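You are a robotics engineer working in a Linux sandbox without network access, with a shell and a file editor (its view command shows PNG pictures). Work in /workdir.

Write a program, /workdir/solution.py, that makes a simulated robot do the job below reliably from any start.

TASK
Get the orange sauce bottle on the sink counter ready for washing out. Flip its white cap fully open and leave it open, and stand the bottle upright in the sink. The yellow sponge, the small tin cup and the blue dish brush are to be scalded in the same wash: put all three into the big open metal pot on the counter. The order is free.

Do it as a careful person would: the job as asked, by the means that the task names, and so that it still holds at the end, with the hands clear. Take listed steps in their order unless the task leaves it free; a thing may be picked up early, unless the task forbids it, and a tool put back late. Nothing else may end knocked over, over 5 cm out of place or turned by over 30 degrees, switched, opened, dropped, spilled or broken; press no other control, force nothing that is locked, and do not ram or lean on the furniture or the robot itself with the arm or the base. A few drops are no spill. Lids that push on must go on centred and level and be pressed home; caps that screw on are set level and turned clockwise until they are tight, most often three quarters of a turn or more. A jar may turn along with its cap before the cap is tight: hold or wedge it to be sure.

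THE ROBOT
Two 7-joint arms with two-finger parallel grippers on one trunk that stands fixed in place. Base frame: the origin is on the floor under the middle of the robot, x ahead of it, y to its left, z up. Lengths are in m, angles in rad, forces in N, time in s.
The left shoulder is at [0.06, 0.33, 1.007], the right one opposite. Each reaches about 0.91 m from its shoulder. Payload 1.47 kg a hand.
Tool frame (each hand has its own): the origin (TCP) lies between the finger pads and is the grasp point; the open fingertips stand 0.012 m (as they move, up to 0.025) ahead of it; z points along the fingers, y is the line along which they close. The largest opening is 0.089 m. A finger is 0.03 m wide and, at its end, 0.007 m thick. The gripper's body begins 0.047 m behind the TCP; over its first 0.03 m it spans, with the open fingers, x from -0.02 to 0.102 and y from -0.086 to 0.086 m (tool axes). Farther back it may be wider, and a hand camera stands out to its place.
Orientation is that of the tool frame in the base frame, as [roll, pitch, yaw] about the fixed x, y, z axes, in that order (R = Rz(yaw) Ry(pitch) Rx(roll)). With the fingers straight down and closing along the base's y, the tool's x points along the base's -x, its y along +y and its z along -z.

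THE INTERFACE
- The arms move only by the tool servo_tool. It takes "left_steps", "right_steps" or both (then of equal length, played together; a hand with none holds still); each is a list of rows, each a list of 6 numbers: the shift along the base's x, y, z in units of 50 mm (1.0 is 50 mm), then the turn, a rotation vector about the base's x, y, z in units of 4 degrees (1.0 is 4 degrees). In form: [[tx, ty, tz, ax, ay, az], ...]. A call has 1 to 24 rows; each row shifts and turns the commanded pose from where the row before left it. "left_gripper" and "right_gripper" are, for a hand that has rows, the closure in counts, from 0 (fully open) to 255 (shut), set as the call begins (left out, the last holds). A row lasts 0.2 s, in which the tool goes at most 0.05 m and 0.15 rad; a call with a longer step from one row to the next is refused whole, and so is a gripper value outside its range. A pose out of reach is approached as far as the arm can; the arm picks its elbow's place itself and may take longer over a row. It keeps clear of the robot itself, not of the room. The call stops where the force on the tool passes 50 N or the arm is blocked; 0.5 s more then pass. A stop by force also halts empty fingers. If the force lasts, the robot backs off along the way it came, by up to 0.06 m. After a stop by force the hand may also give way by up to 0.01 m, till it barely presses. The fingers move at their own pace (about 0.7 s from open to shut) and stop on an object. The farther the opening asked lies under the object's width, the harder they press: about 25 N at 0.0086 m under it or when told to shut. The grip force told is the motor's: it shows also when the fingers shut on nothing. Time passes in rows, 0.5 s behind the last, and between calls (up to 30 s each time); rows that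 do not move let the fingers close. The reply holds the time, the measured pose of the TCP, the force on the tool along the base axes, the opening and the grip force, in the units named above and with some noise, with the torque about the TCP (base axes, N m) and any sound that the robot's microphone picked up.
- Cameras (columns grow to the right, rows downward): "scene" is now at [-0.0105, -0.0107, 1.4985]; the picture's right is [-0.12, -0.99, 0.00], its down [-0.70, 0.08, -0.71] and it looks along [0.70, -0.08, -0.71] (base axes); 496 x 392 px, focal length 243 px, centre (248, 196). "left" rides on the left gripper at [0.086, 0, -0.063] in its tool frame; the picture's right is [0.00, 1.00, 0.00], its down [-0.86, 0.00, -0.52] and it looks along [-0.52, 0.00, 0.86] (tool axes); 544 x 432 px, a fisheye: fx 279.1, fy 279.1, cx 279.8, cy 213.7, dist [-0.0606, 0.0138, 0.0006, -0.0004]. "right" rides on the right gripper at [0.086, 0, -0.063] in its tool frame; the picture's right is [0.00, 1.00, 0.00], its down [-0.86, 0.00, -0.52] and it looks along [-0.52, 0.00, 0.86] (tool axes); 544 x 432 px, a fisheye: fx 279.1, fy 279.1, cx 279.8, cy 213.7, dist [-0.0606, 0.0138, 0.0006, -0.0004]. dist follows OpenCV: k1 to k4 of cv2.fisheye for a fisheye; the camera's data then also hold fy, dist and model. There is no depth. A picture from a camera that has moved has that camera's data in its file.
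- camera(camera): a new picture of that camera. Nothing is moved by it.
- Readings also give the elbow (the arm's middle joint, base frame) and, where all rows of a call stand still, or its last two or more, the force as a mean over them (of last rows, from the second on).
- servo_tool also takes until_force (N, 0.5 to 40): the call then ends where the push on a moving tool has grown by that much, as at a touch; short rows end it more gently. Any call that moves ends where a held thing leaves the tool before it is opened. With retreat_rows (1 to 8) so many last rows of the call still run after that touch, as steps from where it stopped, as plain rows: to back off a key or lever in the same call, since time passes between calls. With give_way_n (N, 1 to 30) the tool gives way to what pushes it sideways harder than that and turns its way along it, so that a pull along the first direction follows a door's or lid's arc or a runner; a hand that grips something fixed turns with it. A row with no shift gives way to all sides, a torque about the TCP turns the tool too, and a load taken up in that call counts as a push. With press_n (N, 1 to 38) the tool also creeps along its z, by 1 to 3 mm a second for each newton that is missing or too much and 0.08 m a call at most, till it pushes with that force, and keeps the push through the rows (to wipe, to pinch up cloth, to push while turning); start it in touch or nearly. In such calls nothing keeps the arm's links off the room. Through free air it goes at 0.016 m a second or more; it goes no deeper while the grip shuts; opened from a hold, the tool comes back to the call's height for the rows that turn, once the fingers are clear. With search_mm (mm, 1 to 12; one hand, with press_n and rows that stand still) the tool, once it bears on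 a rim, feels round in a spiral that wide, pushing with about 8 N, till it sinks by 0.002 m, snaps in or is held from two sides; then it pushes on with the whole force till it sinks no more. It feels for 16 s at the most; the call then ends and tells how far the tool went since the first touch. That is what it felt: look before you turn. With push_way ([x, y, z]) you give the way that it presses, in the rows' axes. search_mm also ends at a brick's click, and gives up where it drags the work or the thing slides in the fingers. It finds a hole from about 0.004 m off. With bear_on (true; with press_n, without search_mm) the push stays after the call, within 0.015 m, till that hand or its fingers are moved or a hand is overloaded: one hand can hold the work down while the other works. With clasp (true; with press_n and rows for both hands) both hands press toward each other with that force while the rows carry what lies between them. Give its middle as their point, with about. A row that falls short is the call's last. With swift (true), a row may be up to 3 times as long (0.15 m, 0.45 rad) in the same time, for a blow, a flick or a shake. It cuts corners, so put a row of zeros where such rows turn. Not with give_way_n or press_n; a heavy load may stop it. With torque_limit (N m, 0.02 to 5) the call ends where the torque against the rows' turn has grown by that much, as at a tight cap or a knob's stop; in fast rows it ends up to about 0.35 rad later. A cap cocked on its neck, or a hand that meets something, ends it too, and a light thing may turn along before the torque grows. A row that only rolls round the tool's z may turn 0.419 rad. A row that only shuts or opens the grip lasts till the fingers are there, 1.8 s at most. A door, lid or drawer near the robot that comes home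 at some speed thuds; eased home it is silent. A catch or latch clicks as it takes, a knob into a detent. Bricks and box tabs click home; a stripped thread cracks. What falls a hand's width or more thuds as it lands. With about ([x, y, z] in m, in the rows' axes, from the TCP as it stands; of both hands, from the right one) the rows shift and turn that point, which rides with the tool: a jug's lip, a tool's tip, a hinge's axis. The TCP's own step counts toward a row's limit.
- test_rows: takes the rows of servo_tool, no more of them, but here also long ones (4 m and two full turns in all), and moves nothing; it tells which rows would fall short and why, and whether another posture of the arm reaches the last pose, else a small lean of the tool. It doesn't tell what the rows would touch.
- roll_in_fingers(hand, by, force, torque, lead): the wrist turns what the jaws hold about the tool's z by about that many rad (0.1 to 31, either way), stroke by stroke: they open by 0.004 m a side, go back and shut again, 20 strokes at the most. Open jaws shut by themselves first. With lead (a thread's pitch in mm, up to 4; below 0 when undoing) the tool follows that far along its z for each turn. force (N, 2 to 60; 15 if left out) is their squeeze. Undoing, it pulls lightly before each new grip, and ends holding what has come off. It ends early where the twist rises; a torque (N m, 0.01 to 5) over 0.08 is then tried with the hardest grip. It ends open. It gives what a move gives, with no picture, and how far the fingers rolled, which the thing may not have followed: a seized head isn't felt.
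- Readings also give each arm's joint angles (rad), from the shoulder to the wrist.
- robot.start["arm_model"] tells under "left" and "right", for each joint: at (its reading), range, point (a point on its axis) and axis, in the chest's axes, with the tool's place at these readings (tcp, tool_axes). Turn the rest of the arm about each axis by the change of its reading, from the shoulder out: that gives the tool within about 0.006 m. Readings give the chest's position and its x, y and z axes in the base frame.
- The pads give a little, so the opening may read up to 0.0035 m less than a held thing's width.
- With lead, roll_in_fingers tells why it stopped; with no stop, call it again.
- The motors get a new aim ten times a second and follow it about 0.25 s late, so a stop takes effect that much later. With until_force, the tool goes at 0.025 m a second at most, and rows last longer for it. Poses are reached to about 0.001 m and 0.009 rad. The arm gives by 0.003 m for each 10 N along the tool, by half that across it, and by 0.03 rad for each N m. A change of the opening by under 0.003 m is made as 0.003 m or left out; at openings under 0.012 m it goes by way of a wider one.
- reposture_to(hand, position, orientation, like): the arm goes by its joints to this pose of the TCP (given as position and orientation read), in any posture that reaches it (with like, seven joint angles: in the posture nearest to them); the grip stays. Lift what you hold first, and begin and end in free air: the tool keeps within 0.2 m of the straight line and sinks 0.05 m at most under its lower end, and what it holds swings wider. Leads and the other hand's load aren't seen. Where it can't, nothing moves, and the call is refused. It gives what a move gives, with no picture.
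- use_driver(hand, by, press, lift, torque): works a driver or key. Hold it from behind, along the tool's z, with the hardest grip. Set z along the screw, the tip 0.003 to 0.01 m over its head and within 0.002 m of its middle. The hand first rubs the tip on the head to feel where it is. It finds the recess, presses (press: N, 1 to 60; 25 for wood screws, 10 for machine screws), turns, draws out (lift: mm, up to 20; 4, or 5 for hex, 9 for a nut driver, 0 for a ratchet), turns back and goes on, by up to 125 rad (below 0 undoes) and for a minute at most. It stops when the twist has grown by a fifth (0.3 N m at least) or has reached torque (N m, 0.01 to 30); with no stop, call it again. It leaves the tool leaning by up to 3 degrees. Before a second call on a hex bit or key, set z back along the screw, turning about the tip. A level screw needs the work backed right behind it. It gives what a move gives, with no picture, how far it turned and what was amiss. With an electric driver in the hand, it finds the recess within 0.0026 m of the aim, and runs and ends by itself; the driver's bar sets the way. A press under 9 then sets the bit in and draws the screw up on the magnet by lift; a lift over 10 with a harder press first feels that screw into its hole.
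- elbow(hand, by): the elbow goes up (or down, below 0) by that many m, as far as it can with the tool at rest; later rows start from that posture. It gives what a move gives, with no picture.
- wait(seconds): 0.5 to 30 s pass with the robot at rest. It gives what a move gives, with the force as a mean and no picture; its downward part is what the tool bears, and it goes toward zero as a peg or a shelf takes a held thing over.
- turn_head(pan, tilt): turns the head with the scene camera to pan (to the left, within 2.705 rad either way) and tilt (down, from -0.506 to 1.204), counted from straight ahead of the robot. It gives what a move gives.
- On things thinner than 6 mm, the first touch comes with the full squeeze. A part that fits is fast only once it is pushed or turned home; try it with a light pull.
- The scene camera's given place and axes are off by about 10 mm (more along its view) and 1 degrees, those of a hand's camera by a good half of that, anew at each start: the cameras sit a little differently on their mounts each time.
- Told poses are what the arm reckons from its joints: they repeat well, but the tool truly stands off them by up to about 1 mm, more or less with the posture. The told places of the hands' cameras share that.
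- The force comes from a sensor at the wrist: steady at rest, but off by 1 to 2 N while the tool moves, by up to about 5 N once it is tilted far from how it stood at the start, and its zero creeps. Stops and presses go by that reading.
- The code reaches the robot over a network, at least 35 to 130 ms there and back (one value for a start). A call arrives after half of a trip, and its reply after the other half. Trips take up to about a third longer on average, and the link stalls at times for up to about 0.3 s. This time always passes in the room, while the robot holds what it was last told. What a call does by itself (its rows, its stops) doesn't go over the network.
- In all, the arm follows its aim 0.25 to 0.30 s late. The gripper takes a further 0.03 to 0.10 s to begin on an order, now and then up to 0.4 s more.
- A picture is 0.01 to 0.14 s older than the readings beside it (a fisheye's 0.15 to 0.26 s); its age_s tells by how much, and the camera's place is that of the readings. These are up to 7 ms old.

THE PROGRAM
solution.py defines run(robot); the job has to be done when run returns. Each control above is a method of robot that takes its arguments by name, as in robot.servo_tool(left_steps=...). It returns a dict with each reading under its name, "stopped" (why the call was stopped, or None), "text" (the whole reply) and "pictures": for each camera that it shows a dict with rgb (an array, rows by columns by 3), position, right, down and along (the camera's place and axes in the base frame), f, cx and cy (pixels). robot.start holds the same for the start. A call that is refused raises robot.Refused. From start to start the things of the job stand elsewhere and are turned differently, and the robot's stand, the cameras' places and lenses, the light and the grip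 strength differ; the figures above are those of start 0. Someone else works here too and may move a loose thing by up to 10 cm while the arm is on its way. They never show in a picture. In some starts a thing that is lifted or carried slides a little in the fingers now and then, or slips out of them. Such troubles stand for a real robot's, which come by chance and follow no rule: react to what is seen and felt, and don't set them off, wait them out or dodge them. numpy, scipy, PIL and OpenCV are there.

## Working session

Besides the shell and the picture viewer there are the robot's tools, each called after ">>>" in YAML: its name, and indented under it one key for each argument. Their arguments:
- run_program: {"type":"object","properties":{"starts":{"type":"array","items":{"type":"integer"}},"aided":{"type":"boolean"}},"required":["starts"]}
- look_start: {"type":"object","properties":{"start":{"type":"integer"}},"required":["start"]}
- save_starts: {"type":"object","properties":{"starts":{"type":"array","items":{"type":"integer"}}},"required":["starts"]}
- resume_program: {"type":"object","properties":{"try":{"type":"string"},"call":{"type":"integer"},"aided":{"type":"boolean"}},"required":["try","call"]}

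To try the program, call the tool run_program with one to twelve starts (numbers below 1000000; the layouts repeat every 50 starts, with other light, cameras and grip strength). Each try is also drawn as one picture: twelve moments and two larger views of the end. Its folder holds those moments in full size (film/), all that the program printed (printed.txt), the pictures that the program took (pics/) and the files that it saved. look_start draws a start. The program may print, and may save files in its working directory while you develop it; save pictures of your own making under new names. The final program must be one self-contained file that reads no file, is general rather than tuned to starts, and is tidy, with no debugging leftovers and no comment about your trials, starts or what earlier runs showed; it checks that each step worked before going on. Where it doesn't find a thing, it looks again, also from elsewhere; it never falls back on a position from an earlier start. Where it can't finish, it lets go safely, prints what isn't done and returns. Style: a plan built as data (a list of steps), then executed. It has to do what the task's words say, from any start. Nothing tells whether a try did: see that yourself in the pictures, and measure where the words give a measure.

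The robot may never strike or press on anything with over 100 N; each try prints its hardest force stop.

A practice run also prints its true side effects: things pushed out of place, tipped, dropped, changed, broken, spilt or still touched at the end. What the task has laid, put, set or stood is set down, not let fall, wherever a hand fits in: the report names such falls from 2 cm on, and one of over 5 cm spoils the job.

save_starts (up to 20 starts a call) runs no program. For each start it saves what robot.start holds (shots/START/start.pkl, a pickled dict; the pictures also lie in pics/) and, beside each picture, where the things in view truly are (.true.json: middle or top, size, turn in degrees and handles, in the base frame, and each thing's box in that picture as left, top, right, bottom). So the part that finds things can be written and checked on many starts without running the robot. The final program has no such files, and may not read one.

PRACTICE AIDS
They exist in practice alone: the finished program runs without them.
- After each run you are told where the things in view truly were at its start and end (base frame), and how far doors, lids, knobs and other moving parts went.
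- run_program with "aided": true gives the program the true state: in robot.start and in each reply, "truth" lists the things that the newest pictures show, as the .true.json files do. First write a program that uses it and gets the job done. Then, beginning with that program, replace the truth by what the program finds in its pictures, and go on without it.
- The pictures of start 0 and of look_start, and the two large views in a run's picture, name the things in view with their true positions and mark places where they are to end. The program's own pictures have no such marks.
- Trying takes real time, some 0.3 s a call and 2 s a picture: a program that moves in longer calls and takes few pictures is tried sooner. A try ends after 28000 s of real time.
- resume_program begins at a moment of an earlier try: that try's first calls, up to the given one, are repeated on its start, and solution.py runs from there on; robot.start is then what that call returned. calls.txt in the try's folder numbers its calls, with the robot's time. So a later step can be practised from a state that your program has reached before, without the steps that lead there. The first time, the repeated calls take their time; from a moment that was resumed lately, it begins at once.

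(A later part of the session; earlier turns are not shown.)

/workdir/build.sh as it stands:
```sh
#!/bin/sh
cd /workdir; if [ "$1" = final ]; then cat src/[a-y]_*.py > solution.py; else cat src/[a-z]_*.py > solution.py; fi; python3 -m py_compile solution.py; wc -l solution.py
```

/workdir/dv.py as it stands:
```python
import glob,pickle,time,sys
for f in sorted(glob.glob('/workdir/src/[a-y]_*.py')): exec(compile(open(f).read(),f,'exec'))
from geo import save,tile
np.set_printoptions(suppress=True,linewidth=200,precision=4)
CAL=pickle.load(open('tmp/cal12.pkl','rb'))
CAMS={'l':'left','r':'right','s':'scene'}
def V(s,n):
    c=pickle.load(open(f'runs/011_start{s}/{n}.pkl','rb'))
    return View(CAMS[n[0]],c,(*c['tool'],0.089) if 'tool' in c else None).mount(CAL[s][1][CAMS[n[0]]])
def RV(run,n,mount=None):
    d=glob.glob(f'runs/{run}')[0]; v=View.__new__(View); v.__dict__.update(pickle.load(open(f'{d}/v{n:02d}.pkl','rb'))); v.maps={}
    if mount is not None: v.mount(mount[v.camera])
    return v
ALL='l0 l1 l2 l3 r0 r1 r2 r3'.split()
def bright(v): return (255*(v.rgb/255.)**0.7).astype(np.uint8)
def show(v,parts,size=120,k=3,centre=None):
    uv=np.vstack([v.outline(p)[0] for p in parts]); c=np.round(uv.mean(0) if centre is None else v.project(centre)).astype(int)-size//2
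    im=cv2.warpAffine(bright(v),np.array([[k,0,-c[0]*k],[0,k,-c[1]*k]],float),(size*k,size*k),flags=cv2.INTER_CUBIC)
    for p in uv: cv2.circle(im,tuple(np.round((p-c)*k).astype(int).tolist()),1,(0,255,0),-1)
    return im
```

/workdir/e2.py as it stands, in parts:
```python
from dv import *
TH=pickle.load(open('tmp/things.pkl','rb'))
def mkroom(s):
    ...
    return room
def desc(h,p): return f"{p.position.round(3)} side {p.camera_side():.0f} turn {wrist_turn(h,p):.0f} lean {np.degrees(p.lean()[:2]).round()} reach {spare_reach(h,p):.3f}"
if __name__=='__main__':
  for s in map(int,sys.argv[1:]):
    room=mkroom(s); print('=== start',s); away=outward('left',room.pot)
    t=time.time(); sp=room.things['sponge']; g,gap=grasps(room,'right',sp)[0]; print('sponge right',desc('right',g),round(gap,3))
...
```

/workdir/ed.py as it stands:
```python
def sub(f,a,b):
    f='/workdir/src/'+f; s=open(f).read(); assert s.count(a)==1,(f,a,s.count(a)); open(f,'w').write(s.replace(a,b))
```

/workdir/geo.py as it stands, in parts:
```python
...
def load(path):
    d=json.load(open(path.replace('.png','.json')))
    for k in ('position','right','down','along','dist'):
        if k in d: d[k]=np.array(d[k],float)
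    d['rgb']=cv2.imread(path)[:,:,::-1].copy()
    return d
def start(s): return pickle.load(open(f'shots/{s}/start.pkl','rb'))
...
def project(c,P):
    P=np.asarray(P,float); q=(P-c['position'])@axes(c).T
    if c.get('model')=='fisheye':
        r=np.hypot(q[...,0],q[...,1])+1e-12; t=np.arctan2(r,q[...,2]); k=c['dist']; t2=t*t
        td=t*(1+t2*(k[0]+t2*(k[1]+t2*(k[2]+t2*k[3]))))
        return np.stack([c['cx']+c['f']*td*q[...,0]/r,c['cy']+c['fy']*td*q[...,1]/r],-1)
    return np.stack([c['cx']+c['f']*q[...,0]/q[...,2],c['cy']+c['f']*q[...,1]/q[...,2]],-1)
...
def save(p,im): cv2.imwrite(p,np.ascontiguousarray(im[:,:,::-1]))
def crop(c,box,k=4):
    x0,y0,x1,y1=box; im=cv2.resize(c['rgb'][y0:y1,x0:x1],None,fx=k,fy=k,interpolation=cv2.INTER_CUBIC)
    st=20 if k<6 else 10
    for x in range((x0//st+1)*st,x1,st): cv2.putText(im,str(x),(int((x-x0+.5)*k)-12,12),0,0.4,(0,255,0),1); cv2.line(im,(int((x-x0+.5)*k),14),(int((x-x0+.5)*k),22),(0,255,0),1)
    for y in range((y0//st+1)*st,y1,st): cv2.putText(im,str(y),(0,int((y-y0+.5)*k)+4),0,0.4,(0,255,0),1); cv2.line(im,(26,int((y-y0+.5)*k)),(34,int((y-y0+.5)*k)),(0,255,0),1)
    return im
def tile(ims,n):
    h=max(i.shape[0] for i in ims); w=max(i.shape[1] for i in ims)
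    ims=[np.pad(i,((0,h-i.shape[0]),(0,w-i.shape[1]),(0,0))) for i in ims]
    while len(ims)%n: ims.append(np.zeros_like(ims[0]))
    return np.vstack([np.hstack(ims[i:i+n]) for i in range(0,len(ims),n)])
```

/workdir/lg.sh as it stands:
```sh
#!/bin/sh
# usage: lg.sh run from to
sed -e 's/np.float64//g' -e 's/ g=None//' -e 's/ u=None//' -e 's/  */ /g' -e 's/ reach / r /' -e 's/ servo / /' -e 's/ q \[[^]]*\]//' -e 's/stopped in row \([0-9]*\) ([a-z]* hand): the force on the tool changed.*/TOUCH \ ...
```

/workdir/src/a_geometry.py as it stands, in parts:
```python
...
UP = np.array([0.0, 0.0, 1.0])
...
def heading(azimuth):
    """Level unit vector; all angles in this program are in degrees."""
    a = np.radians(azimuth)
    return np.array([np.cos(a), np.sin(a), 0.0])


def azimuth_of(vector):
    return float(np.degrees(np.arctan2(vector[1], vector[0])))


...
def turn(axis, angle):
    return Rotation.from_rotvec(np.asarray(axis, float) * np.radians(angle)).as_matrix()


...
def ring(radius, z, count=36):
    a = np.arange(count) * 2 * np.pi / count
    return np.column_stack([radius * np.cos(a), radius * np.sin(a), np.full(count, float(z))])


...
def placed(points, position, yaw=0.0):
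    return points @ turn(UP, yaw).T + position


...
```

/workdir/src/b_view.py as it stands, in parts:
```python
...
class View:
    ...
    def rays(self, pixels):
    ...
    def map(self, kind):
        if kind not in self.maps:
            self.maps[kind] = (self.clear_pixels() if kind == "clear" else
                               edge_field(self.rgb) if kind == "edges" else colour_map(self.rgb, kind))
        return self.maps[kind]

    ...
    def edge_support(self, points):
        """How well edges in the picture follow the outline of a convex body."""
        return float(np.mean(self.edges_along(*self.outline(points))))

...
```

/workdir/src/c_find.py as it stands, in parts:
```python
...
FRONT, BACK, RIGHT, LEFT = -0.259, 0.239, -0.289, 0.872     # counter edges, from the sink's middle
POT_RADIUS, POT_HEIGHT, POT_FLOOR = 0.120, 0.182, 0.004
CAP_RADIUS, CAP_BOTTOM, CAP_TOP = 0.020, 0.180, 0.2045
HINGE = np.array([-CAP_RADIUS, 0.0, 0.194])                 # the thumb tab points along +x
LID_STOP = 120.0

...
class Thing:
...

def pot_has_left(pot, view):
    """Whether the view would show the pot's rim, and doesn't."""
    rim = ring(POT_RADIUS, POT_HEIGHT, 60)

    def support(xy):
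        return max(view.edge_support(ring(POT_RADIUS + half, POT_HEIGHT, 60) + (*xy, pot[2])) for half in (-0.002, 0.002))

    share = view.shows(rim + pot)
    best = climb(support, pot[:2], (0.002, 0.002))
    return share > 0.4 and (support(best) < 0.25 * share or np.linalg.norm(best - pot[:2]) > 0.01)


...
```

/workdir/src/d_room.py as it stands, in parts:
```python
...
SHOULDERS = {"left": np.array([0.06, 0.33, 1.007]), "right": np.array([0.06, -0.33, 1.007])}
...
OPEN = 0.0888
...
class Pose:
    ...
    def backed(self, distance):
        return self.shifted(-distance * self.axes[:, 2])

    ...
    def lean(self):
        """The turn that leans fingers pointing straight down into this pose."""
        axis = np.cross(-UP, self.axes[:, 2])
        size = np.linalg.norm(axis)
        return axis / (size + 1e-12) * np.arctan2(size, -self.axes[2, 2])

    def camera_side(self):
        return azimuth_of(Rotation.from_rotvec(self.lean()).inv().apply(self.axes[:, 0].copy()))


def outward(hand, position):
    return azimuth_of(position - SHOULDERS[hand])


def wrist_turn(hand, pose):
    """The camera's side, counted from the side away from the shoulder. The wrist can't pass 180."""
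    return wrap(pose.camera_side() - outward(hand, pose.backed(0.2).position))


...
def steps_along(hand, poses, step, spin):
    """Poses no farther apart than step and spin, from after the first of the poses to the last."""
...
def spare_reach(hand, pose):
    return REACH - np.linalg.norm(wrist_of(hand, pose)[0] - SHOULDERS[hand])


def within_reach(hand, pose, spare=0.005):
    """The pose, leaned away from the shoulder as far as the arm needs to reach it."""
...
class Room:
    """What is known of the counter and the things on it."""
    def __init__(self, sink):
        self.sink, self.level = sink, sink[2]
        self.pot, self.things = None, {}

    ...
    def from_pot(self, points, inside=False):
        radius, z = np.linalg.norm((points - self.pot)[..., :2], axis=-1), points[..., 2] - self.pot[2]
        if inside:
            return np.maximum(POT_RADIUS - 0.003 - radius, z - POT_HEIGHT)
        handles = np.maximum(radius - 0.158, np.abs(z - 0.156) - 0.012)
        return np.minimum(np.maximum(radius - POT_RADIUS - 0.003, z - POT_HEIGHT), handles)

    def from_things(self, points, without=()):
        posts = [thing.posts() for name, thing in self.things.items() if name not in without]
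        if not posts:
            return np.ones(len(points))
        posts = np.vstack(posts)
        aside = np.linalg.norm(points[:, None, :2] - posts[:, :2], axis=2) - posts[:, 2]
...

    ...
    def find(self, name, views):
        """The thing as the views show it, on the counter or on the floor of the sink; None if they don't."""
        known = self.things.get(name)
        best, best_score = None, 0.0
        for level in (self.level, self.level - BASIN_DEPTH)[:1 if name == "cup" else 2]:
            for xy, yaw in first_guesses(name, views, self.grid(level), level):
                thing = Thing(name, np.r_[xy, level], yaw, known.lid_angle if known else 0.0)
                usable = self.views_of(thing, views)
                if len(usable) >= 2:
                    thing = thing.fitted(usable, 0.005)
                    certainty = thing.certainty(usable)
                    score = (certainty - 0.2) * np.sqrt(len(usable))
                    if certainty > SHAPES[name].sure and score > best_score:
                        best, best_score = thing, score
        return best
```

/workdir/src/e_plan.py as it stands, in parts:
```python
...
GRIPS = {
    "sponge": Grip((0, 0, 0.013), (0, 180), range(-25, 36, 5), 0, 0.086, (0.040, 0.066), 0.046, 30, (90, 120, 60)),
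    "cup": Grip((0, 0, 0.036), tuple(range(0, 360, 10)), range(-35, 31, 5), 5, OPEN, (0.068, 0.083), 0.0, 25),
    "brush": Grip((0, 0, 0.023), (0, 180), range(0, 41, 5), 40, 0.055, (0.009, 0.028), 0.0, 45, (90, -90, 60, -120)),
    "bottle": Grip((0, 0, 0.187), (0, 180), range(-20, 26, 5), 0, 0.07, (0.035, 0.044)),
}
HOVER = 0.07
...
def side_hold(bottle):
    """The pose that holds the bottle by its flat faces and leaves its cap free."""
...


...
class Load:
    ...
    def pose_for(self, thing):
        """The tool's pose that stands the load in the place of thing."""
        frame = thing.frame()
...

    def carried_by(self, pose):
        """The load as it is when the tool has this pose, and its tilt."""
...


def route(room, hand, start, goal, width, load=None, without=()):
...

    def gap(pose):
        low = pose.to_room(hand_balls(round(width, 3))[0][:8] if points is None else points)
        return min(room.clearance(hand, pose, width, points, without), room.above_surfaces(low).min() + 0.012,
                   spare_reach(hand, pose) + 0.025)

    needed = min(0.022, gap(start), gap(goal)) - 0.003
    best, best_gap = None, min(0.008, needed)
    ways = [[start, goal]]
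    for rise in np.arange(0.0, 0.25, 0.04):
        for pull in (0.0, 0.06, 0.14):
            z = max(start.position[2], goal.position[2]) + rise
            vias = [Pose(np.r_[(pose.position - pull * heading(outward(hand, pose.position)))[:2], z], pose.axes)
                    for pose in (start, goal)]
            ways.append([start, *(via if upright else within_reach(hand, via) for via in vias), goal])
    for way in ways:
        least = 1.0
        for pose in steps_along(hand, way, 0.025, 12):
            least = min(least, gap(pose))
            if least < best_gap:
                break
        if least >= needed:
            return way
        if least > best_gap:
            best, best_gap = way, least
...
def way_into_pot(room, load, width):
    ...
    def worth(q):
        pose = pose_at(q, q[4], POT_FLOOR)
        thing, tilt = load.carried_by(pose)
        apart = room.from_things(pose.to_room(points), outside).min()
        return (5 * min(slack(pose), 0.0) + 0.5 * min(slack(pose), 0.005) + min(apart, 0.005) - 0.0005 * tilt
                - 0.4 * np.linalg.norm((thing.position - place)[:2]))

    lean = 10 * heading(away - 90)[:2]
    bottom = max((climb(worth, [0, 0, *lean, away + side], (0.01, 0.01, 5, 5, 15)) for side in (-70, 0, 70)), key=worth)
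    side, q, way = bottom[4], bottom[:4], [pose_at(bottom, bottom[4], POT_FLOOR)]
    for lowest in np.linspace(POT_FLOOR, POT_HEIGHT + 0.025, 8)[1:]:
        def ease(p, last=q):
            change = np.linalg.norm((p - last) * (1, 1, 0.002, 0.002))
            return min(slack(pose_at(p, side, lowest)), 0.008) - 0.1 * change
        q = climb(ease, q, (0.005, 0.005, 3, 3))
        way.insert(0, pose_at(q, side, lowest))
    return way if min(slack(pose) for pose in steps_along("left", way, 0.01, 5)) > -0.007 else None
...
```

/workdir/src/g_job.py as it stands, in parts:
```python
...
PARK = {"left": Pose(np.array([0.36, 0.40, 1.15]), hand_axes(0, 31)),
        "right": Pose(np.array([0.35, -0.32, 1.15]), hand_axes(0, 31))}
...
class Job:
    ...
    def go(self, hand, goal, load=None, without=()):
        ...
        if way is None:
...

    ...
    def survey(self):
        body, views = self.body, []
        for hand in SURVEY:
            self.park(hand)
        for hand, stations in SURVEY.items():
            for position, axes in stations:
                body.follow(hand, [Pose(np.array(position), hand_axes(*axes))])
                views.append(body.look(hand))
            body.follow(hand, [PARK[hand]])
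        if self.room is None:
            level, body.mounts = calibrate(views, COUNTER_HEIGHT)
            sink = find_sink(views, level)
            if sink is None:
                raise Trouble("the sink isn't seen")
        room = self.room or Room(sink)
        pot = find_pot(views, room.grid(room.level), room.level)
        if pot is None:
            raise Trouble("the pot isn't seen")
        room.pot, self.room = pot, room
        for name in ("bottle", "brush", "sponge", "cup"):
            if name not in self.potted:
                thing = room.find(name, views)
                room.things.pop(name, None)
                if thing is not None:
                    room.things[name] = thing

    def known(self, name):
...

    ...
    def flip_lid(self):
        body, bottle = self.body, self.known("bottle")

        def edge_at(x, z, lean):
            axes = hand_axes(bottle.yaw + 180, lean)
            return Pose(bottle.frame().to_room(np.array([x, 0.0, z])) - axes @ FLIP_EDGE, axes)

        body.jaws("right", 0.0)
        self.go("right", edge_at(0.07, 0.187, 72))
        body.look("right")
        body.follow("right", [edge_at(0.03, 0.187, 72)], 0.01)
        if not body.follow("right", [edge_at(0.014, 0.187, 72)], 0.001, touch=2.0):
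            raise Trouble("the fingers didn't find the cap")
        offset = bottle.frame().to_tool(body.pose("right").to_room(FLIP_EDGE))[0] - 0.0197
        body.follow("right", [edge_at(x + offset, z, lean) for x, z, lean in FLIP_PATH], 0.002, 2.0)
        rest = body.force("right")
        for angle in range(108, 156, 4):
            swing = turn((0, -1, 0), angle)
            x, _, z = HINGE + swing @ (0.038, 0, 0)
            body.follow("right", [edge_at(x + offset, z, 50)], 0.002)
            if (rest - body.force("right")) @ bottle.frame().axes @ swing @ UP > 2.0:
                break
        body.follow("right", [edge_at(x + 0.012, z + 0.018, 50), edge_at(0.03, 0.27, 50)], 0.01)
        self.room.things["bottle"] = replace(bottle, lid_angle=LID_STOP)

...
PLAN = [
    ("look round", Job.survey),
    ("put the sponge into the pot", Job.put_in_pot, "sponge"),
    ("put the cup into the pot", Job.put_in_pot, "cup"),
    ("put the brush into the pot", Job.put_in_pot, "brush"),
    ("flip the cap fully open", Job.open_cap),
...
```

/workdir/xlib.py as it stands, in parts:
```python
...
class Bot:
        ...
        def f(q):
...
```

View /workdir/tmp/a.png

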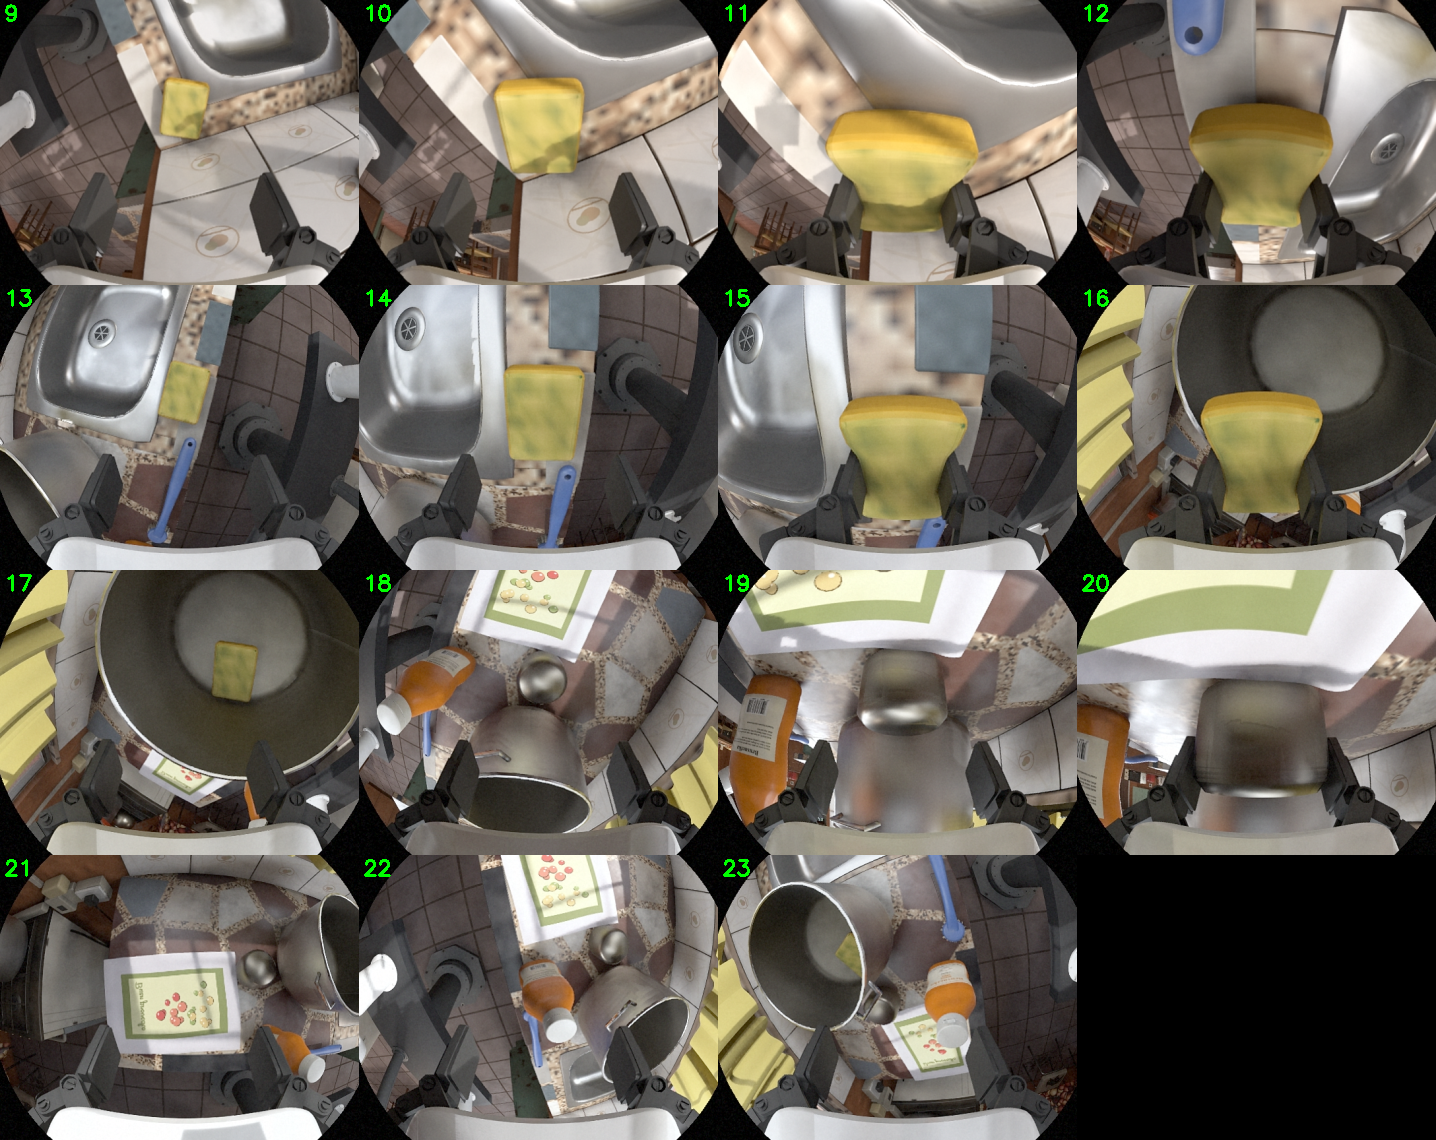

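```bash
cd /workdir && cat > p.py <<'E'
from dv import *
import geo
pot=np.array([0.7243,0.0836,0.831])
ims=[]
for n in (18,22,23,21,24,27):
    v=RV('013_start0',n)
    for az in (130,):
        c=pot+0.14*heading(az)+0.156*UP
        u=v.project(c).astype(int)
        x0,y0=max(0,u[0]-50),max(0,u[1]-50)
        ims.append(geo.crop({'rgb':bright(v)},(x0,y0,x0+100,y0+100),4))
save('tmp/a.png',tile(ims,3))
E
python3 p.py
```

```text
(no output)
```

View /workdir/tmp/a.png

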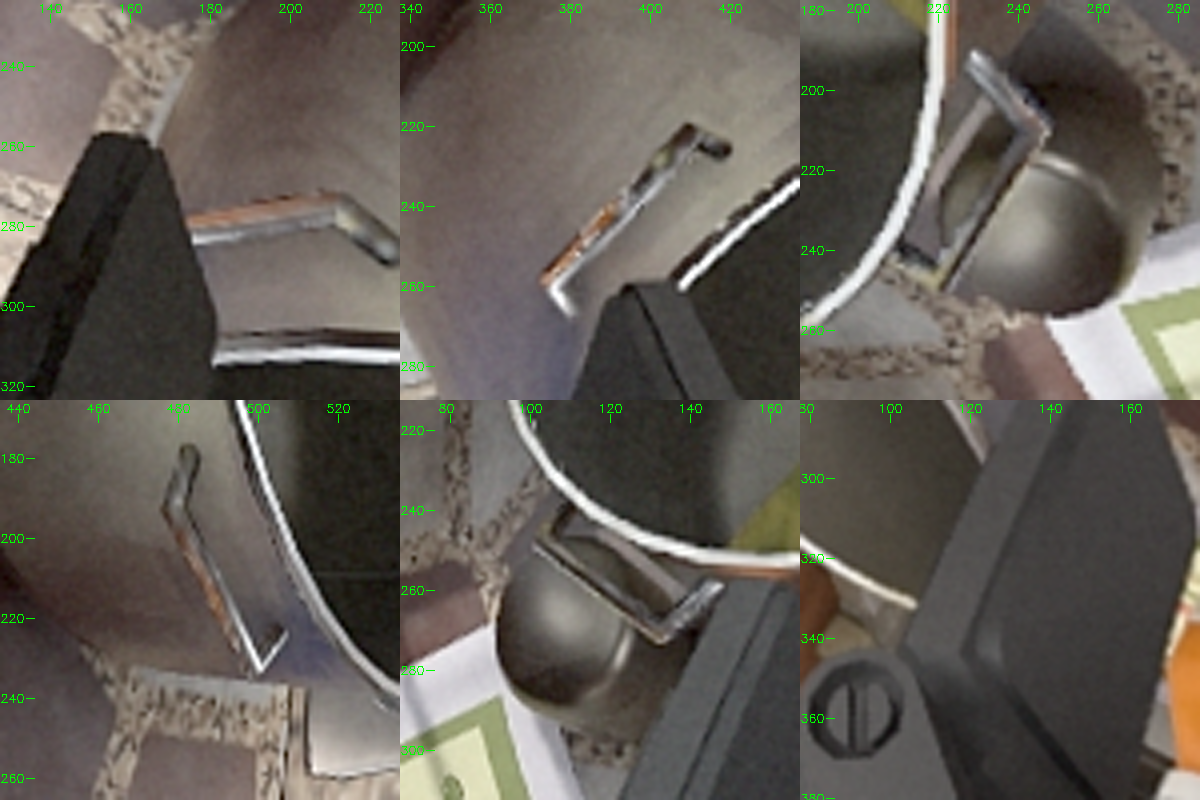

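```bash
cd /workdir && cat > p.py <<'E'
from dv import *
pot=np.array([0.7243,0.0836,0.831])
def tri(obs):
    A=np.zeros((3,3)); b=np.zeros(3)
    for v,uv in obs:
        d=v.rays(uv); M=np.eye(3)-np.outer(d,d); A+=M; b+=M@v.position
    P=np.linalg.solve(A,b); return P,[np.round(v.project(P)-uv,1).tolist() for v,uv in obs]
R=lambda n:RV('013_start0',n)
for obs in ([(18,(212,275)),(22,(410,222)),(23,(219,247)),(21,(478,193)),(24,(103,247))],[(22,(375,259)),(23,(245,210)),(21,(500,232)),(24,(133,270))],[(18,(225,286)),(22,(418,226)),(21,(483,179))],[(22,(380,266)),(23,(229,192)),(21,(506,224)),(24,(147,259))]):
    P,e=tri([(R(n),uv) for n,uv in obs]); print((P-pot),turn(UP,-130)@(P-pot),e)
def handle_turn(pot,views):
    bars=[np.vstack([ring(0.004,0,8)[:,[0,2,1]]+(0.146,y,0.156) for y in (-0.031,0.031)])]
    sc=[]
    for a in range(0,180,2):
        sc.append(np.mean([v.edge_support(placed(bars[0],pot,a+h)) for v in views for h in (0,180)]))
    return np.array(sc)
TH=pickle.load(open('tmp/things.pkl','rb'))
for s in range(12):
    sc=handle_turn(TH[s]['pot'],[V(s,n) for n in ALL]); k=sc.argmax(); far=np.abs((np.arange(90)-k+45)%90-45)>10
    print(s,2*k,sc.max().round(3),sc[far].max().round(3))
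E
python3 p.py
```

```text
[-0.0634  0.1241  0.1591] [ 0.1358 -0.0312  0.1591] [[-0.1, 0.6], [0.2, 0.1], [1.3, 0.6], [0.3, -1.4], [0.7, 0.7]]
[-0.1078  0.0877  0.1611] [0.1364 0.0262 0.1611] [[0.5, 0.5], [-1.1, -0.1], [-0.7, 0.6], [0.1, 0.5]]
[-0.0491  0.1129  0.156 ] [ 0.118  -0.0349  0.156 ] [[0.4, 1.1], [-0.3, -0.3], [-0.2, 0.3]]
[-0.0983  0.0691  0.1559] [0.1162 0.0309 0.1559] [[-0.2, 0.2], [-0.2, -0.1], [-0.1, -0.1], [-0.1, 0.1]]
0 136 0.098 0.097
1 42 0.093 0.089
2 128 0.116 0.092
3 176 0.099 0.074
4 176 0.159 0.128
5 126 0.14 0.095
6 128 0.093 0.086
7 2 0.124 0.113
8 134 0.131 0.123
9 176 0.121 0.121
10 174 0.113 0.104
11 132 0.149 0.134
```

```bash
cd /workdir && cat > p.py <<'E'
from dv import *
def handle_turn(pot,views):
    bar=np.vstack([ring(0.0035,0,8)[:,[0,2,1]]+(0.1362,y,0.160) for y in (-0.031,0.031)])
    sc=[]
    for a in range(0,180,2):
        sc.append(np.mean([v.edge_support(placed(bar,pot,a+h)) for v in views for h in (0,180)]))
    return np.array(sc)
TH=pickle.load(open('tmp/things.pkl','rb'))
for s in range(12):
    sc=handle_turn(TH[s]['pot'],[V(s,n) for n in ALL]); k=sc.argmax(); far=np.abs((np.arange(90)-k+45)%90-45)>10
    print(s,2*k,sc.max().round(3),sc[far].max().round(3))
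E
python3 p.py; ./lg.sh 013_start1 1 400 | grep -A3 -E "CARRY|TROUBLE" | cut -c1-170 | head -50
```

```text
0 128 0.153 0.114
1 134 0.13 0.098
2 130 0.125 0.076
3 128 0.151 0.102
4 132 0.205 0.129
5 128 0.184 0.079
6 130 0.141 0.08
7 130 0.173 0.118
8 130 0.188 0.151
9 130 0.213 0.119
10 130 0.167 0.111
11 130 0.198 0.114
CARRY right sponge [ 0.5834 -0.3952 0.8284] yaw 62.7 lid 0 
 grasp [ 0.5842 -0.3936 0.8581] side 63 turn 66 lean [-9. 5.] r 0.160 
 end [ 0.559 -0.0812 0.8581] side 90 turn 60 lean [-10. 0.] r 0.127 tilt 0
 68.4 right n=1 g=8 -> [ 0.3494 -0.3195 1.1492] side 0 turn -3 lean [ 0. -31.] r 0.310 F [0.0, 0.1, -0.5] w 0.0861 gf 0.2
--
CARRY left sponge [ 0.5592 -0.0825 0.8284] yaw 90.2 lid 0 
 grasp [ 0.5592 -0.0825 0.8558] side -90 turn -50 lean [ 0. -0.] r 0.060 
 end [0.7452 0.2287 0.8627] side -46 turn -35 lean [11. 2.] r 0.000 tilt 11
 101.3 right n=18 -> [ 0.3502 -0.3216 1.1493] side -0 turn -2 lean [ 0. -31.] r 0.309 F [0.2, 0.4, 0.2] w 0.0864 gf 0.1
--
CARRY left cup [0.74 0.369 0.8284] yaw 0.0 lid 0 
 grasp [0.7395 0.3716 0.8691] side 100 turn 88 lean [-30. -5.] r 0.030 
 end [0.7285 0.3996 0.8691] side 100 turn 86 lean [-30. -5.] r 0.033 tilt 0
 158.5 left n=1 g=0 -> [0.7605 0.2217 1.0759] side -45 turn -33 lean [ 9. -19.] r 0.009 F [0.0, -0.1, -0.5] w 0.0887 gf 0.1
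--
TROUBLE no way into the pot for the cup
 193.9 left n=1 g=0 -> [0.7223 0.4342 0.9328] side 100 turn 82 lean [-29. -5.] r 0.018 F [0.3, -0.1, -0.5] w 0.0887 gf 0.0
 194.8 right n=1 g=0 -> [ 0.3502 -0.3205 1.1503] side -0 turn -3 lean [ 0. -31.] r 0.309 F [-0.4, 0.2, -0.4] w 0.0887 gf 0.1
 199.5 left n=20 -> [0.3601 0.4004 1.1503] side 0 turn -19 lean [ 0. -31.] r 0.300 F [0.1, -0.4, -0.6] w 0.0887 gf 0.1
--
CARRY left cup [0.7303 0.4 0.8284] yaw 0.0 lid 0 
 grasp [0.7303 0.4014 0.8696] side 90 turn 80 lean [-15. -0.] r 0.022 
 end [0.699 0.3984 0.8696] side 90 turn 79 lean [-15. -0.] r 0.053 tilt 0
 260.6 left n=1 g=0 -> [0.3605 0.4002 1.1496] side 0 turn -19 lean [ 0. -31.] r 0.300 F [-0.1, -0.1, -0.1] w 0.0887 gf 0.1
--
TROUBLE no way into the pot for the cup
```

```bash
cd /workdir && python3 - <<'E'
from ed import sub
sub('c_find.py','''POT_RADIUS, POT_HEIGHT, POT_FLOOR = 0.120, 0.182, 0.004
''','''POT_RADIUS, POT_HEIGHT, POT_FLOOR = 0.120, 0.182, 0.004
HANDLE = np.array([0.136, 0.031, 0.160])                    # end of a handle's bar, in the pot's axes
''')
sub('c_find.py','LID_STOP = 120.0','LID_STOP = 150.0')
sub('c_find.py','''def pot_has_left(''','''def find_handles(pot, views):
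    """The azimuth of the pot's handles."""
    bar = np.vstack([ring(0.0035, 0, 8)[:, [0, 2, 1]] + HANDLE * (1, end, 1) for end in (-1, 1)])
    return max(range(0, 180, 2), key=lambda azimuth: sum(
        view.edge_support(placed(bar, pot, azimuth + half)) for view in views for half in (0, 180)))


def pot_has_left(''')
sub('d_room.py','self.pot, self.things = None, {}','self.pot, self.handles, self.things = None, 0.0, {}')
sub('d_room.py','''        handles = np.maximum(radius - 0.158, np.abs(z - 0.156) - 0.012)
''','''        out, aside, _ = np.abs((points - self.pot) @ turn(UP, self.handles)).T
        handles = np.maximum.reduce([out - HANDLE[0], aside - HANDLE[1] - 0.005, np.abs(z - HANDLE[2])]) - 0.006
''')
sub('d_room.py','''                if len(usable) >= 2:
''','''                if len(usable) >= 2 and self.from_things(thing.position[None] + 0.01 * UP, [name])[0] > 0:
''')
sub('g_job.py','room.pot, self.room = pot, room','room.pot, room.handles, self.room = pot, find_handles(pot, views), room')
sub('e_plan.py','''    ways = [[start, goal]]
    for rise in np.arange(0.0, 0.25, 0.04):
        for pull in (0.0, 0.06, 0.14):
            z = max(start.position[2], goal.position[2]) + rise
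            vias = [Pose(np.r_[(pose.position - pull * heading(outward(hand, pose.position)))[:2], z], pose.axes)
                    for pose in (start, goal)]
            ways.append([start, *(via if upright else within_reach(hand, via) for via in vias), goal])
    for way in ways:
''','''
    def via(pose, z, toward, shift):
        aim = SHOULDERS[hand] if toward == "shoulder" else room.pot
        raised = Pose(np.r_[(pose.position + shift * heading(azimuth_of(aim - pose.position)))[:2], z], pose.axes)
        return raised if upright else within_reach(hand, raised)

    def ways():
        yield [start, goal]
        for rise in np.arange(0.0, 0.25, 0.04):
            z = max(start.position[2], goal.position[2]) + rise
            yield [start, via(start, z, "pot", -0.05), goal]
            for toward, shift in (("shoulder", 0.0), ("shoulder", 0.06), ("pot", -0.05), ("shoulder", 0.14)):
                yield [start, via(start, z, toward, shift), via(goal, z, toward, shift), goal]

    for way in ways():
''')
sub('e_plan.py','for side in (-70, 0, 70)), key=worth)','for side in (-120, -40, 40, 120)), key=worth)')
E
cat > fake.py <<'E'
from dv import *
import xlib
TH=pickle.load(open('tmp/things.pkl','rb'))
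def desc(h,p): return f"{p.position.round(3)} side {p.camera_side():.0f} turn {wrist_turn(h,p):.0f} lean {np.degrees(p.lean()[:2]).round()} reach {spare_reach(h,p):.3f}"
class FB(Body):
    def __init__(s): s.p=dict(PARK); s.w={'left':OPEN,'right':OPEN}; s.trail={'left':[],'right':[]}; s.held=None; s.len=0; s.minreach=1; s.mounts={}
    def pose(s,h): return s.p[h]
    def width(s,h): return s.w[h]
    def force(s,h): return np.zeros(3)
    def look(s,h): return None
    def jaws(s,h,o): s.w[h]=max(o,s.held or 0); s.held=None; return s.w[h]
    def reposture(s,h,p): s.p[h]=p
    def follow(s,h,poses,step=0.03,spin=7,touch=None):
        st=steps_along(h,[s.p[h],*poses],max(step,0.01),spin); s.trail[h]+=[s.p[h]]+st; s.p[h]=poses[-1]; s.len+=len(st)
        s.minreach=min(s.minreach,*(spare_reach(h,p) for p in st))
        return step==0.001
class FJ(Job):
    verbose=True
    def survey(s): pass
    def confirm(s,name,views):
        s.body.held=np.mean(GRIPS[name].widths); return s.known(name)
    def watch(s,*a): pass
    def holds(s,*a): return True
    def lower(s,h,way,early): s.body.follow(h,way)
    def hold_bottle(s):
        s.body.jaws('left',OPEN); s.body.w['left']=OPEN; b=s.known('bottle'); s.go('left',side_hold(b).backed(HOVER)); s.body.follow('left',[side_hold(b)])
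    def carry(s,h,load,way,*a,**k):
        if s.verbose:
            th,tilt=load.carried_by(way[-1])
            print('  ',load.thing.name,h,'grasp',desc(h,load.pose_for(load.thing)),'\n        end',desc(h,way[-1]),'tilt %.0f'%tilt,'rel',(th.position-s.room.sink).round(3))
        Job.carry(s,h,load,way,*a,**k)
import dv
dv.cap_as_seen=lambda b,v:b
def mk(s):
    T=TH[s]; room=Room(T['sink']); room.pot=T['pot']; room.handles=130
    for n in ('bottle','brush','sponge'): room.things[n]=Thing(n,*T[n])
    room.things['cup']=Thing('cup',T['sink']+[-0.025,0.542,0],0)
    j=FJ.__new__(FJ); Job.__init__(j,type('R',(),{'start':None})); j.body=FB(); j.room=room
    return j
def play(j):
    bad=[]
    for title,f,*a in PLAN:
        try: getattr(j,f.__name__)(*a)
        except Trouble as t:
            bad.append(f'{title}: {t}'); j.body=FB()
    return bad
if __name__=='__main__':
    for s in map(int,sys.argv[1:]):
        t=time.time(); j=mk(s); print('== start',s,j.room.sink); bad=play(j); print(bad,'minreach %.3f'%j.body.minreach,round(time.time()-t))
E
python3 fake.py 0 1 2 4
```

```text
== start 0 [ 0.716  -0.274   0.8313]
   sponge right grasp [ 0.53  -0.49   0.861] side 60 turn 75 lean [-9.  5.] reach 0.196 
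        end [ 0.507 -0.151  0.861] side 90 turn 64 lean [-10.   0.] reach 0.203 tilt 0 rel [-0.209  0.121  0.   ]
   sponge left grasp [ 0.507 -0.153  0.859] side -90 turn -43 lean [ 0. -0.] reach 0.050 
        end [0.701 0.132 0.869] side -61 turn -41 lean [10.  3.] reach 0.008 tilt 11 rel [-0.016  0.411  0.011]
   cup left grasp [0.692 0.269 0.873] side 60 turn 61 lean [-13.   7.] reach 0.040 
        end [0.699 0.033 0.877] side 62 turn 83 lean [-14.   6.] reach 0.000 tilt 1 rel [-0.017  0.305  0.005]
   brush left grasp [0.486 0.033 0.865] side 85 turn 130 lean [40. -4.] reach 0.085 
        end [0.726 0.085 0.928] side 6 turn 27 lean [ 0. -9.] reach 0.024 tilt 31 rel [-0.     0.357  0.064]
   bottle left grasp [0.53  0.229 1.029] side -91 turn -78 lean [ 0. -0.] reach 0.154 
        end [0.527 0.007 1.029] side -140 turn -105 lean [ 0. -0.] reach 0.079 tilt 0 rel [-0.189  0.281  0.   ]
   bottle right grasp [0.525 0.005 1.029] side 40 turn 5 lean [ 10. -11.] reach 0.142 
        end [ 0.678 -0.275  0.902] side 15 turn 11 lean [  4. -14.] reach 0.142 tilt 0 rel [-0.035  0.    -0.127]
[] minreach 0.000 7
== start 1 [ 0.768  -0.174   0.8283]
   sponge right grasp [ 0.584 -0.394  0.858] side 62 turn 66 lean [-9.  5.] reach 0.160 
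        end [ 0.559 -0.081  0.858] side 90 turn 60 lean [-10.   0.] reach 0.127 tilt 0 rel [-0.209  0.091  0.   ]
   sponge left grasp [ 0.559 -0.083  0.856] side -90 turn -50 lean [ 0. -0.] reach 0.060 
        end [0.744 0.229 0.862] side -44 turn -32 lean [12.  2.] reach 0.000 tilt 12 rel [-0.025  0.409  0.007]
   cup left grasp [0.743 0.37  0.869] side 90 turn 80 lean [-25.  -0.] reach 0.010 
        end [0.767 0.136 0.873] side 92 turn 101 lean [-25.  -1.] reach 0.000 tilt 0 rel [-0.001  0.308  0.004]
   brush left grasp [0.561 0.089 0.862] side 90 turn 126 lean [40. -0.] reach 0.061 
        end [0.777 0.185 0.925] side -41 turn -30 lean [-6. -7.] reach 0.002 tilt 31 rel [0.001 0.366 0.063]
   bottle left grasp [0.548 0.286 1.026] side -10 turn -4 lean [ 0. -0.] reach 0.148 
        end [0.579 0.107 1.026] side 40 turn 63 lean [ 0. -0.] reach 0.083 tilt 0 rel [-0.189  0.281  0.   ]
   bottle right grasp [0.577 0.105 1.026] side 40 turn -0 lean [ 10. -11.] reach 0.051 
        end [ 0.73  -0.175  0.899] side 15 turn 2 lean [  4. -14.] reach 0.078 tilt 0 rel [-0.035  0.    -0.127]
[] minreach 0.000 8
== start 2 [ 0.718 -0.326  0.83 ]
   sponge right grasp [ 0.532 -0.544  0.861] side 58 turn 77 lean [-13.   8.] reach 0.173 
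        end [ 0.509 -0.232  0.861] side 90 turn 72 lean [-15.   0.] reach 0.224 tilt 0 rel [-0.209  0.091  0.   ]
   sponge left grasp [ 0.509 -0.234  0.859] side -90 turn -39 lean [-5.  0.] reach 0.005 
        end [0.706 0.083 0.869] side -58 turn -34 lean [11. -1.] reach 0.000 tilt 16 rel [-0.013  0.416  0.011]
   cup left grasp [0.694 0.218 0.871] side 70 turn 74 lean [-19.   7.] reach 0.042 
        end [ 0.709 -0.011  0.878] side 82 turn 103 lean [-24.   4.] reach 0.001 tilt 4 rel [-0.01   0.31   0.007]
   brush left grasp [ 0.512 -0.061  0.864] side 90 turn 138 lean [35. -0.] reach 0.003 
        end [0.727 0.037 0.923] side 10 turn 34 lean [-2. -7.] reach -0.002 tilt 29 rel [0.   0.36 0.06]
   bottle left grasp [0.497 0.187 1.028] side 3 turn 21 lean [ 0. -0.] reach 0.172 
        end [ 0.529 -0.045  1.028] side 40 turn 79 lean [ 0. -0.] reach 0.051 tilt 0 rel [-0.189  0.281  0.   ]
   bottle right grasp [ 0.527 -0.047  1.028] side 40 turn 10 lean [ 10. -11.] reach 0.165 
        end [ 0.68  -0.327  0.901] side 15 turn 16 lean [  4. -14.] reach 0.142 tilt 0 rel [-0.035  0.    -0.127]
[] minreach -0.002 6
== start 4 [ 0.618  -0.226   0.8289]
   sponge right grasp [ 0.431 -0.442  0.859] side 61 turn 72 lean [-9.  5.] reach 0.300 
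        end [ 0.409 -0.133  0.859] side 90 turn 56 lean [-10.   0.] reach 0.276 tilt 0 rel [-0.209  0.091  0.   ]
   sponge left grasp [ 0.409 -0.135  0.856] side -90 turn -37 lean [ 0. -0.] reach 0.126 
        end [0.601 0.183 0.868] side -62 turn -43 lean [11.  4.] reach 0.110 tilt 12 rel [-0.019  0.415  0.012]
   cup left grasp [0.594 0.318 0.87 ] side 70 turn 65 lean [-19.   7.] reach 0.135 
        end [0.602 0.082 0.875] side 66 turn 83 lean [-19.   9.] reach 0.101 tilt 1 rel [-0.017  0.306  0.005]
   brush left grasp [0.394 0.052 0.863] side 93 turn 142 lean [35.  2.] reach 0.154 
        end [0.628 0.139 0.916] side 49 turn 70 lean [ 7. -7.] reach 0.111 tilt 25 rel [0.005 0.359 0.053]
   bottle left grasp [0.429 0.28  1.027] side -90 turn -83 lean [ 0. -0.] reach 0.241 
        end [0.429 0.055 1.027] side -140 turn -103 lean [ 0. -0.] reach 0.172 tilt 0 rel [-0.189  0.281  0.   ]
   bottle right grasp [0.427 0.053 1.026] side 40 turn -7 lean [ 10. -11.] reach 0.180 
        end [ 0.58  -0.227  0.899] side 15 turn 4 lean [  4. -14.] reach 0.231 tilt 0 rel [-0.035  0.    -0.127]
[] minreach 0.008 6
```

```bash
cd /workdir && python3 - <<'E'
from ed import sub
sub('g_job.py','range(108, 156, 4)','range(108, 176, 4)')
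E
./build.sh
```

```text
1399 solution.py
```

>>> run_program:
  starts: [0,1,2,4]

```text
start 0: the program ran to its end; ended at 421 s after 236 calls; force stops 0; side effects: none; picture: runs/014_start0/film.png
truly, at the start (base frame, m): 
truly, at the end (base frame, m): burger sauce bottle flip lid middle [0.721, -0.265, 0.908], turned to 150.0 degrees (shut 0.0, open 150.0); burger sauce bottle middle [0.683, -0.275, 0.802], turned -75.0 degrees; stock pot middle [0.727, 0.085, 0.92], turned -50.0 degrees; dish brush middle [0.729, 0.081, 0.901], turned 8.0 degrees; printed tea towel middle [0.614, 0.45, 0.831], its own corners [[0.514, 0.292, 0.831], [0.522, 0.293, 0.833], [0.497, 0.59, 0.833], [0.497, 0.589, 0.831]], 52% lying open; tap spout middle [0.75, -0.488, 1.177], turned to 0.0 degrees (shut -45.0, open 45.0); kitchen tap middle [0.75, -0.462, 1.04], turned to -0.0 degrees (shut 0.0, open 180.0)
truly, parts that move: burger sauce bottle flip lid turns from 0 (shut) to 150 (open) degrees: -0 at the start, -0 to 150 on the way, 150 at the end; tap spout turns from -45 (shut) to 45 (open) degrees: 0 at the start, 0 to 0 on the way, 0 at the end; kitchen tap turns from 0 (shut) to 180 (open) degrees: -0 at the start, -0 to -0 on the way, -0 at the end
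survey [ 0.716 -0.274  0.831] [('bottle', [-0.186, 0.503, 0.0], -90), ('brush', [-0.229, 0.315, 0.0], 85), ('sponge', [-0.187, -0.218, 0.0], 59), ('cup', [-0.025, 0.54, 0.0], 0)]
cap -92 0.0
cap -139 138.0
cap 18 0.0
real 986 views 47

start 1: the program ran to its end; ended at 607 s after 341 calls; force stops 0; side effects: none; picture: runs/014_start1/film.png
truly, at the start (base frame, m): 
truly, at the end (base frame, m): burger sauce bottle flip lid middle [0.772, -0.163, 0.908], turned to 150.0 degrees (shut 0.0, open 150.0); burger sauce bottle middle [0.734, -0.173, 0.802], turned -75.0 degrees; stock pot middle [0.777, 0.185, 0.92], turned -50.0 degrees
truly, parts that move: burger sauce bottle flip lid turns from 0 (shut) to 150 (open) degrees: -0 at the start, -0 to 150 on the way, 150 at the end; kitchen tap turns from 0 (shut) to 180 (open) degrees: -0 at the start, -0 to -0 on the way, -0 at the end; tap spout turns from -45 (shut) to 45 (open) degrees: 0 at the start, 0 to 0 on the way, 0 at the end
survey [ 0.768 -0.174  0.829] [('bottle', [-0.22, 0.46, 0.0], 170), ('brush', [-0.208, 0.272, 0.0], 90), ('sponge', [-0.185, -0.221, 0.0], 62), ('cup', [-0.028, 0.543, 0.0], 0)]
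cap 175 0.0
cap -140 129.0
flip the cap fully open: the lid isn't fully open
survey [ 0.768 -0.174  0.829] [('brush', [-0.001, 0.357, 0.004], 17), ('sponge', [-0.026, 0.41, 0.004], 138), ('cup', [-0.0, 0.311, 0.004], -26), ('bottle', [-0.19, 0.281, 0.0], -142)]
cap -140 138.0
cap -137 138.0
cap -164 126.0
real 1324 views 68

start 2: the program ran to its end; ended at 272 s after 134 calls; force stops 0; side effects: none; picture: runs/014_start2/film.png
truly, at the start (base frame, m): 
truly, at the end (base frame, m): 
truly, parts that move: burger sauce bottle flip lid turns from 0 (shut) to 150 (open) degrees: -0 at the start, -0 to -0 on the way, -0 at the end
survey [ 0.718 -0.326  0.83 ] [('bottle', [-0.221, 0.513, 0.0], -176), ('brush', [-0.207, 0.273, 0.0], 90), ('sponge', [-0.187, -0.219, 0.0], 59), ('cup', [-0.026, 0.543, 0.0], 0)]
put the brush into the pot: the left arm didn't get there: out of reach
survey [ 0.718 -0.326  0.83 ] [('sponge', [-0.013, 0.416, 0.004], 126), ('cup', [-0.0, 0.318, 0.004], 33), ('bottle', [-0.221, 0.514, 0.0], -175), ('brush', [-0.206, 0.273, 0.0], 90)]
put the brush into the pot: the left arm didn't get there: out of reach
Not done: put the brush into the pot
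real 685 views 30

start 4: the program ran to its end; ended at 458 s after 253 calls; force stops 0; side effects: none; picture: runs/014_start4/film.png
truly, at the start (base frame, m): 
truly, at the end (base frame, m): burger sauce bottle flip lid middle [0.457, 0.081, 1.034], turned to 150.0 degrees (shut 0.0, open 150.0); burger sauce bottle middle [0.428, 0.054, 0.928], turned -47.0 degrees; kitchen sink top [0.618, -0.225, 0.703], turned 0.0 degrees; kitchen sponge middle [0.599, 0.189, 0.848]; stock pot middle [0.627, 0.135, 0.92], turned -50.0 degrees; dish brush middle [0.626, 0.138, 0.906], turned 53.0 degrees; printed tea towel middle [0.514, 0.5, 0.831], its own corners [[0.414, 0.342, 0.831], [0.422, 0.343, 0.833], [0.397, 0.64, 0.833], [0.397, 0.639, 0.831]], 52% lying open
truly, parts that move: burger sauce bottle flip lid turns from 0 (shut) to 150 (open) degrees: -0 at the start, -0 to 150 on the way, 150 at the end; tap spout turns from -45 (shut) to 45 (open) degrees: 0 at the start, 0 to 0 on the way, 0 at the end; kitchen tap turns from 0 (shut) to 180 (open) degrees: -0 at the start, -0 to -0 on the way, -0 at the end
survey [ 0.618 -0.226  0.829] [('bottle', [-0.189, 0.506, 0.0], -90), ('brush', [-0.225, 0.286, 0.0], -87), ('sponge', [-0.189, -0.217, 0.0], 60), ('cup', [-0.193, 0.52, 0.0], 0)]
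put the cup into the pot: neither hand can move the cup
survey [ 0.618 -0.226  0.829] [('sponge', [-0.019, 0.415, 0.004], 116), ('brush', [-0.225, 0.286, 0.0], -87), ('cup', [-0.029, 0.545, 0.0], 0)]
flip the cap fully open: the bottle isn't seen
survey [ 0.618 -0.226  0.829] [('sponge', [-0.019, 0.415, 0.004], 116), ('brush', [0.002, 0.353, 0.004], 53), ('cup', [-0.017, 0.306, 0.004], -4), ('bottle', [-0.189, 0.506, 0.0], -90)]
cap -91 0.0
flip the cap fully open: the left arm didn't get there: out of reach
Not done: flip the cap fully open
real 993 views 53
```

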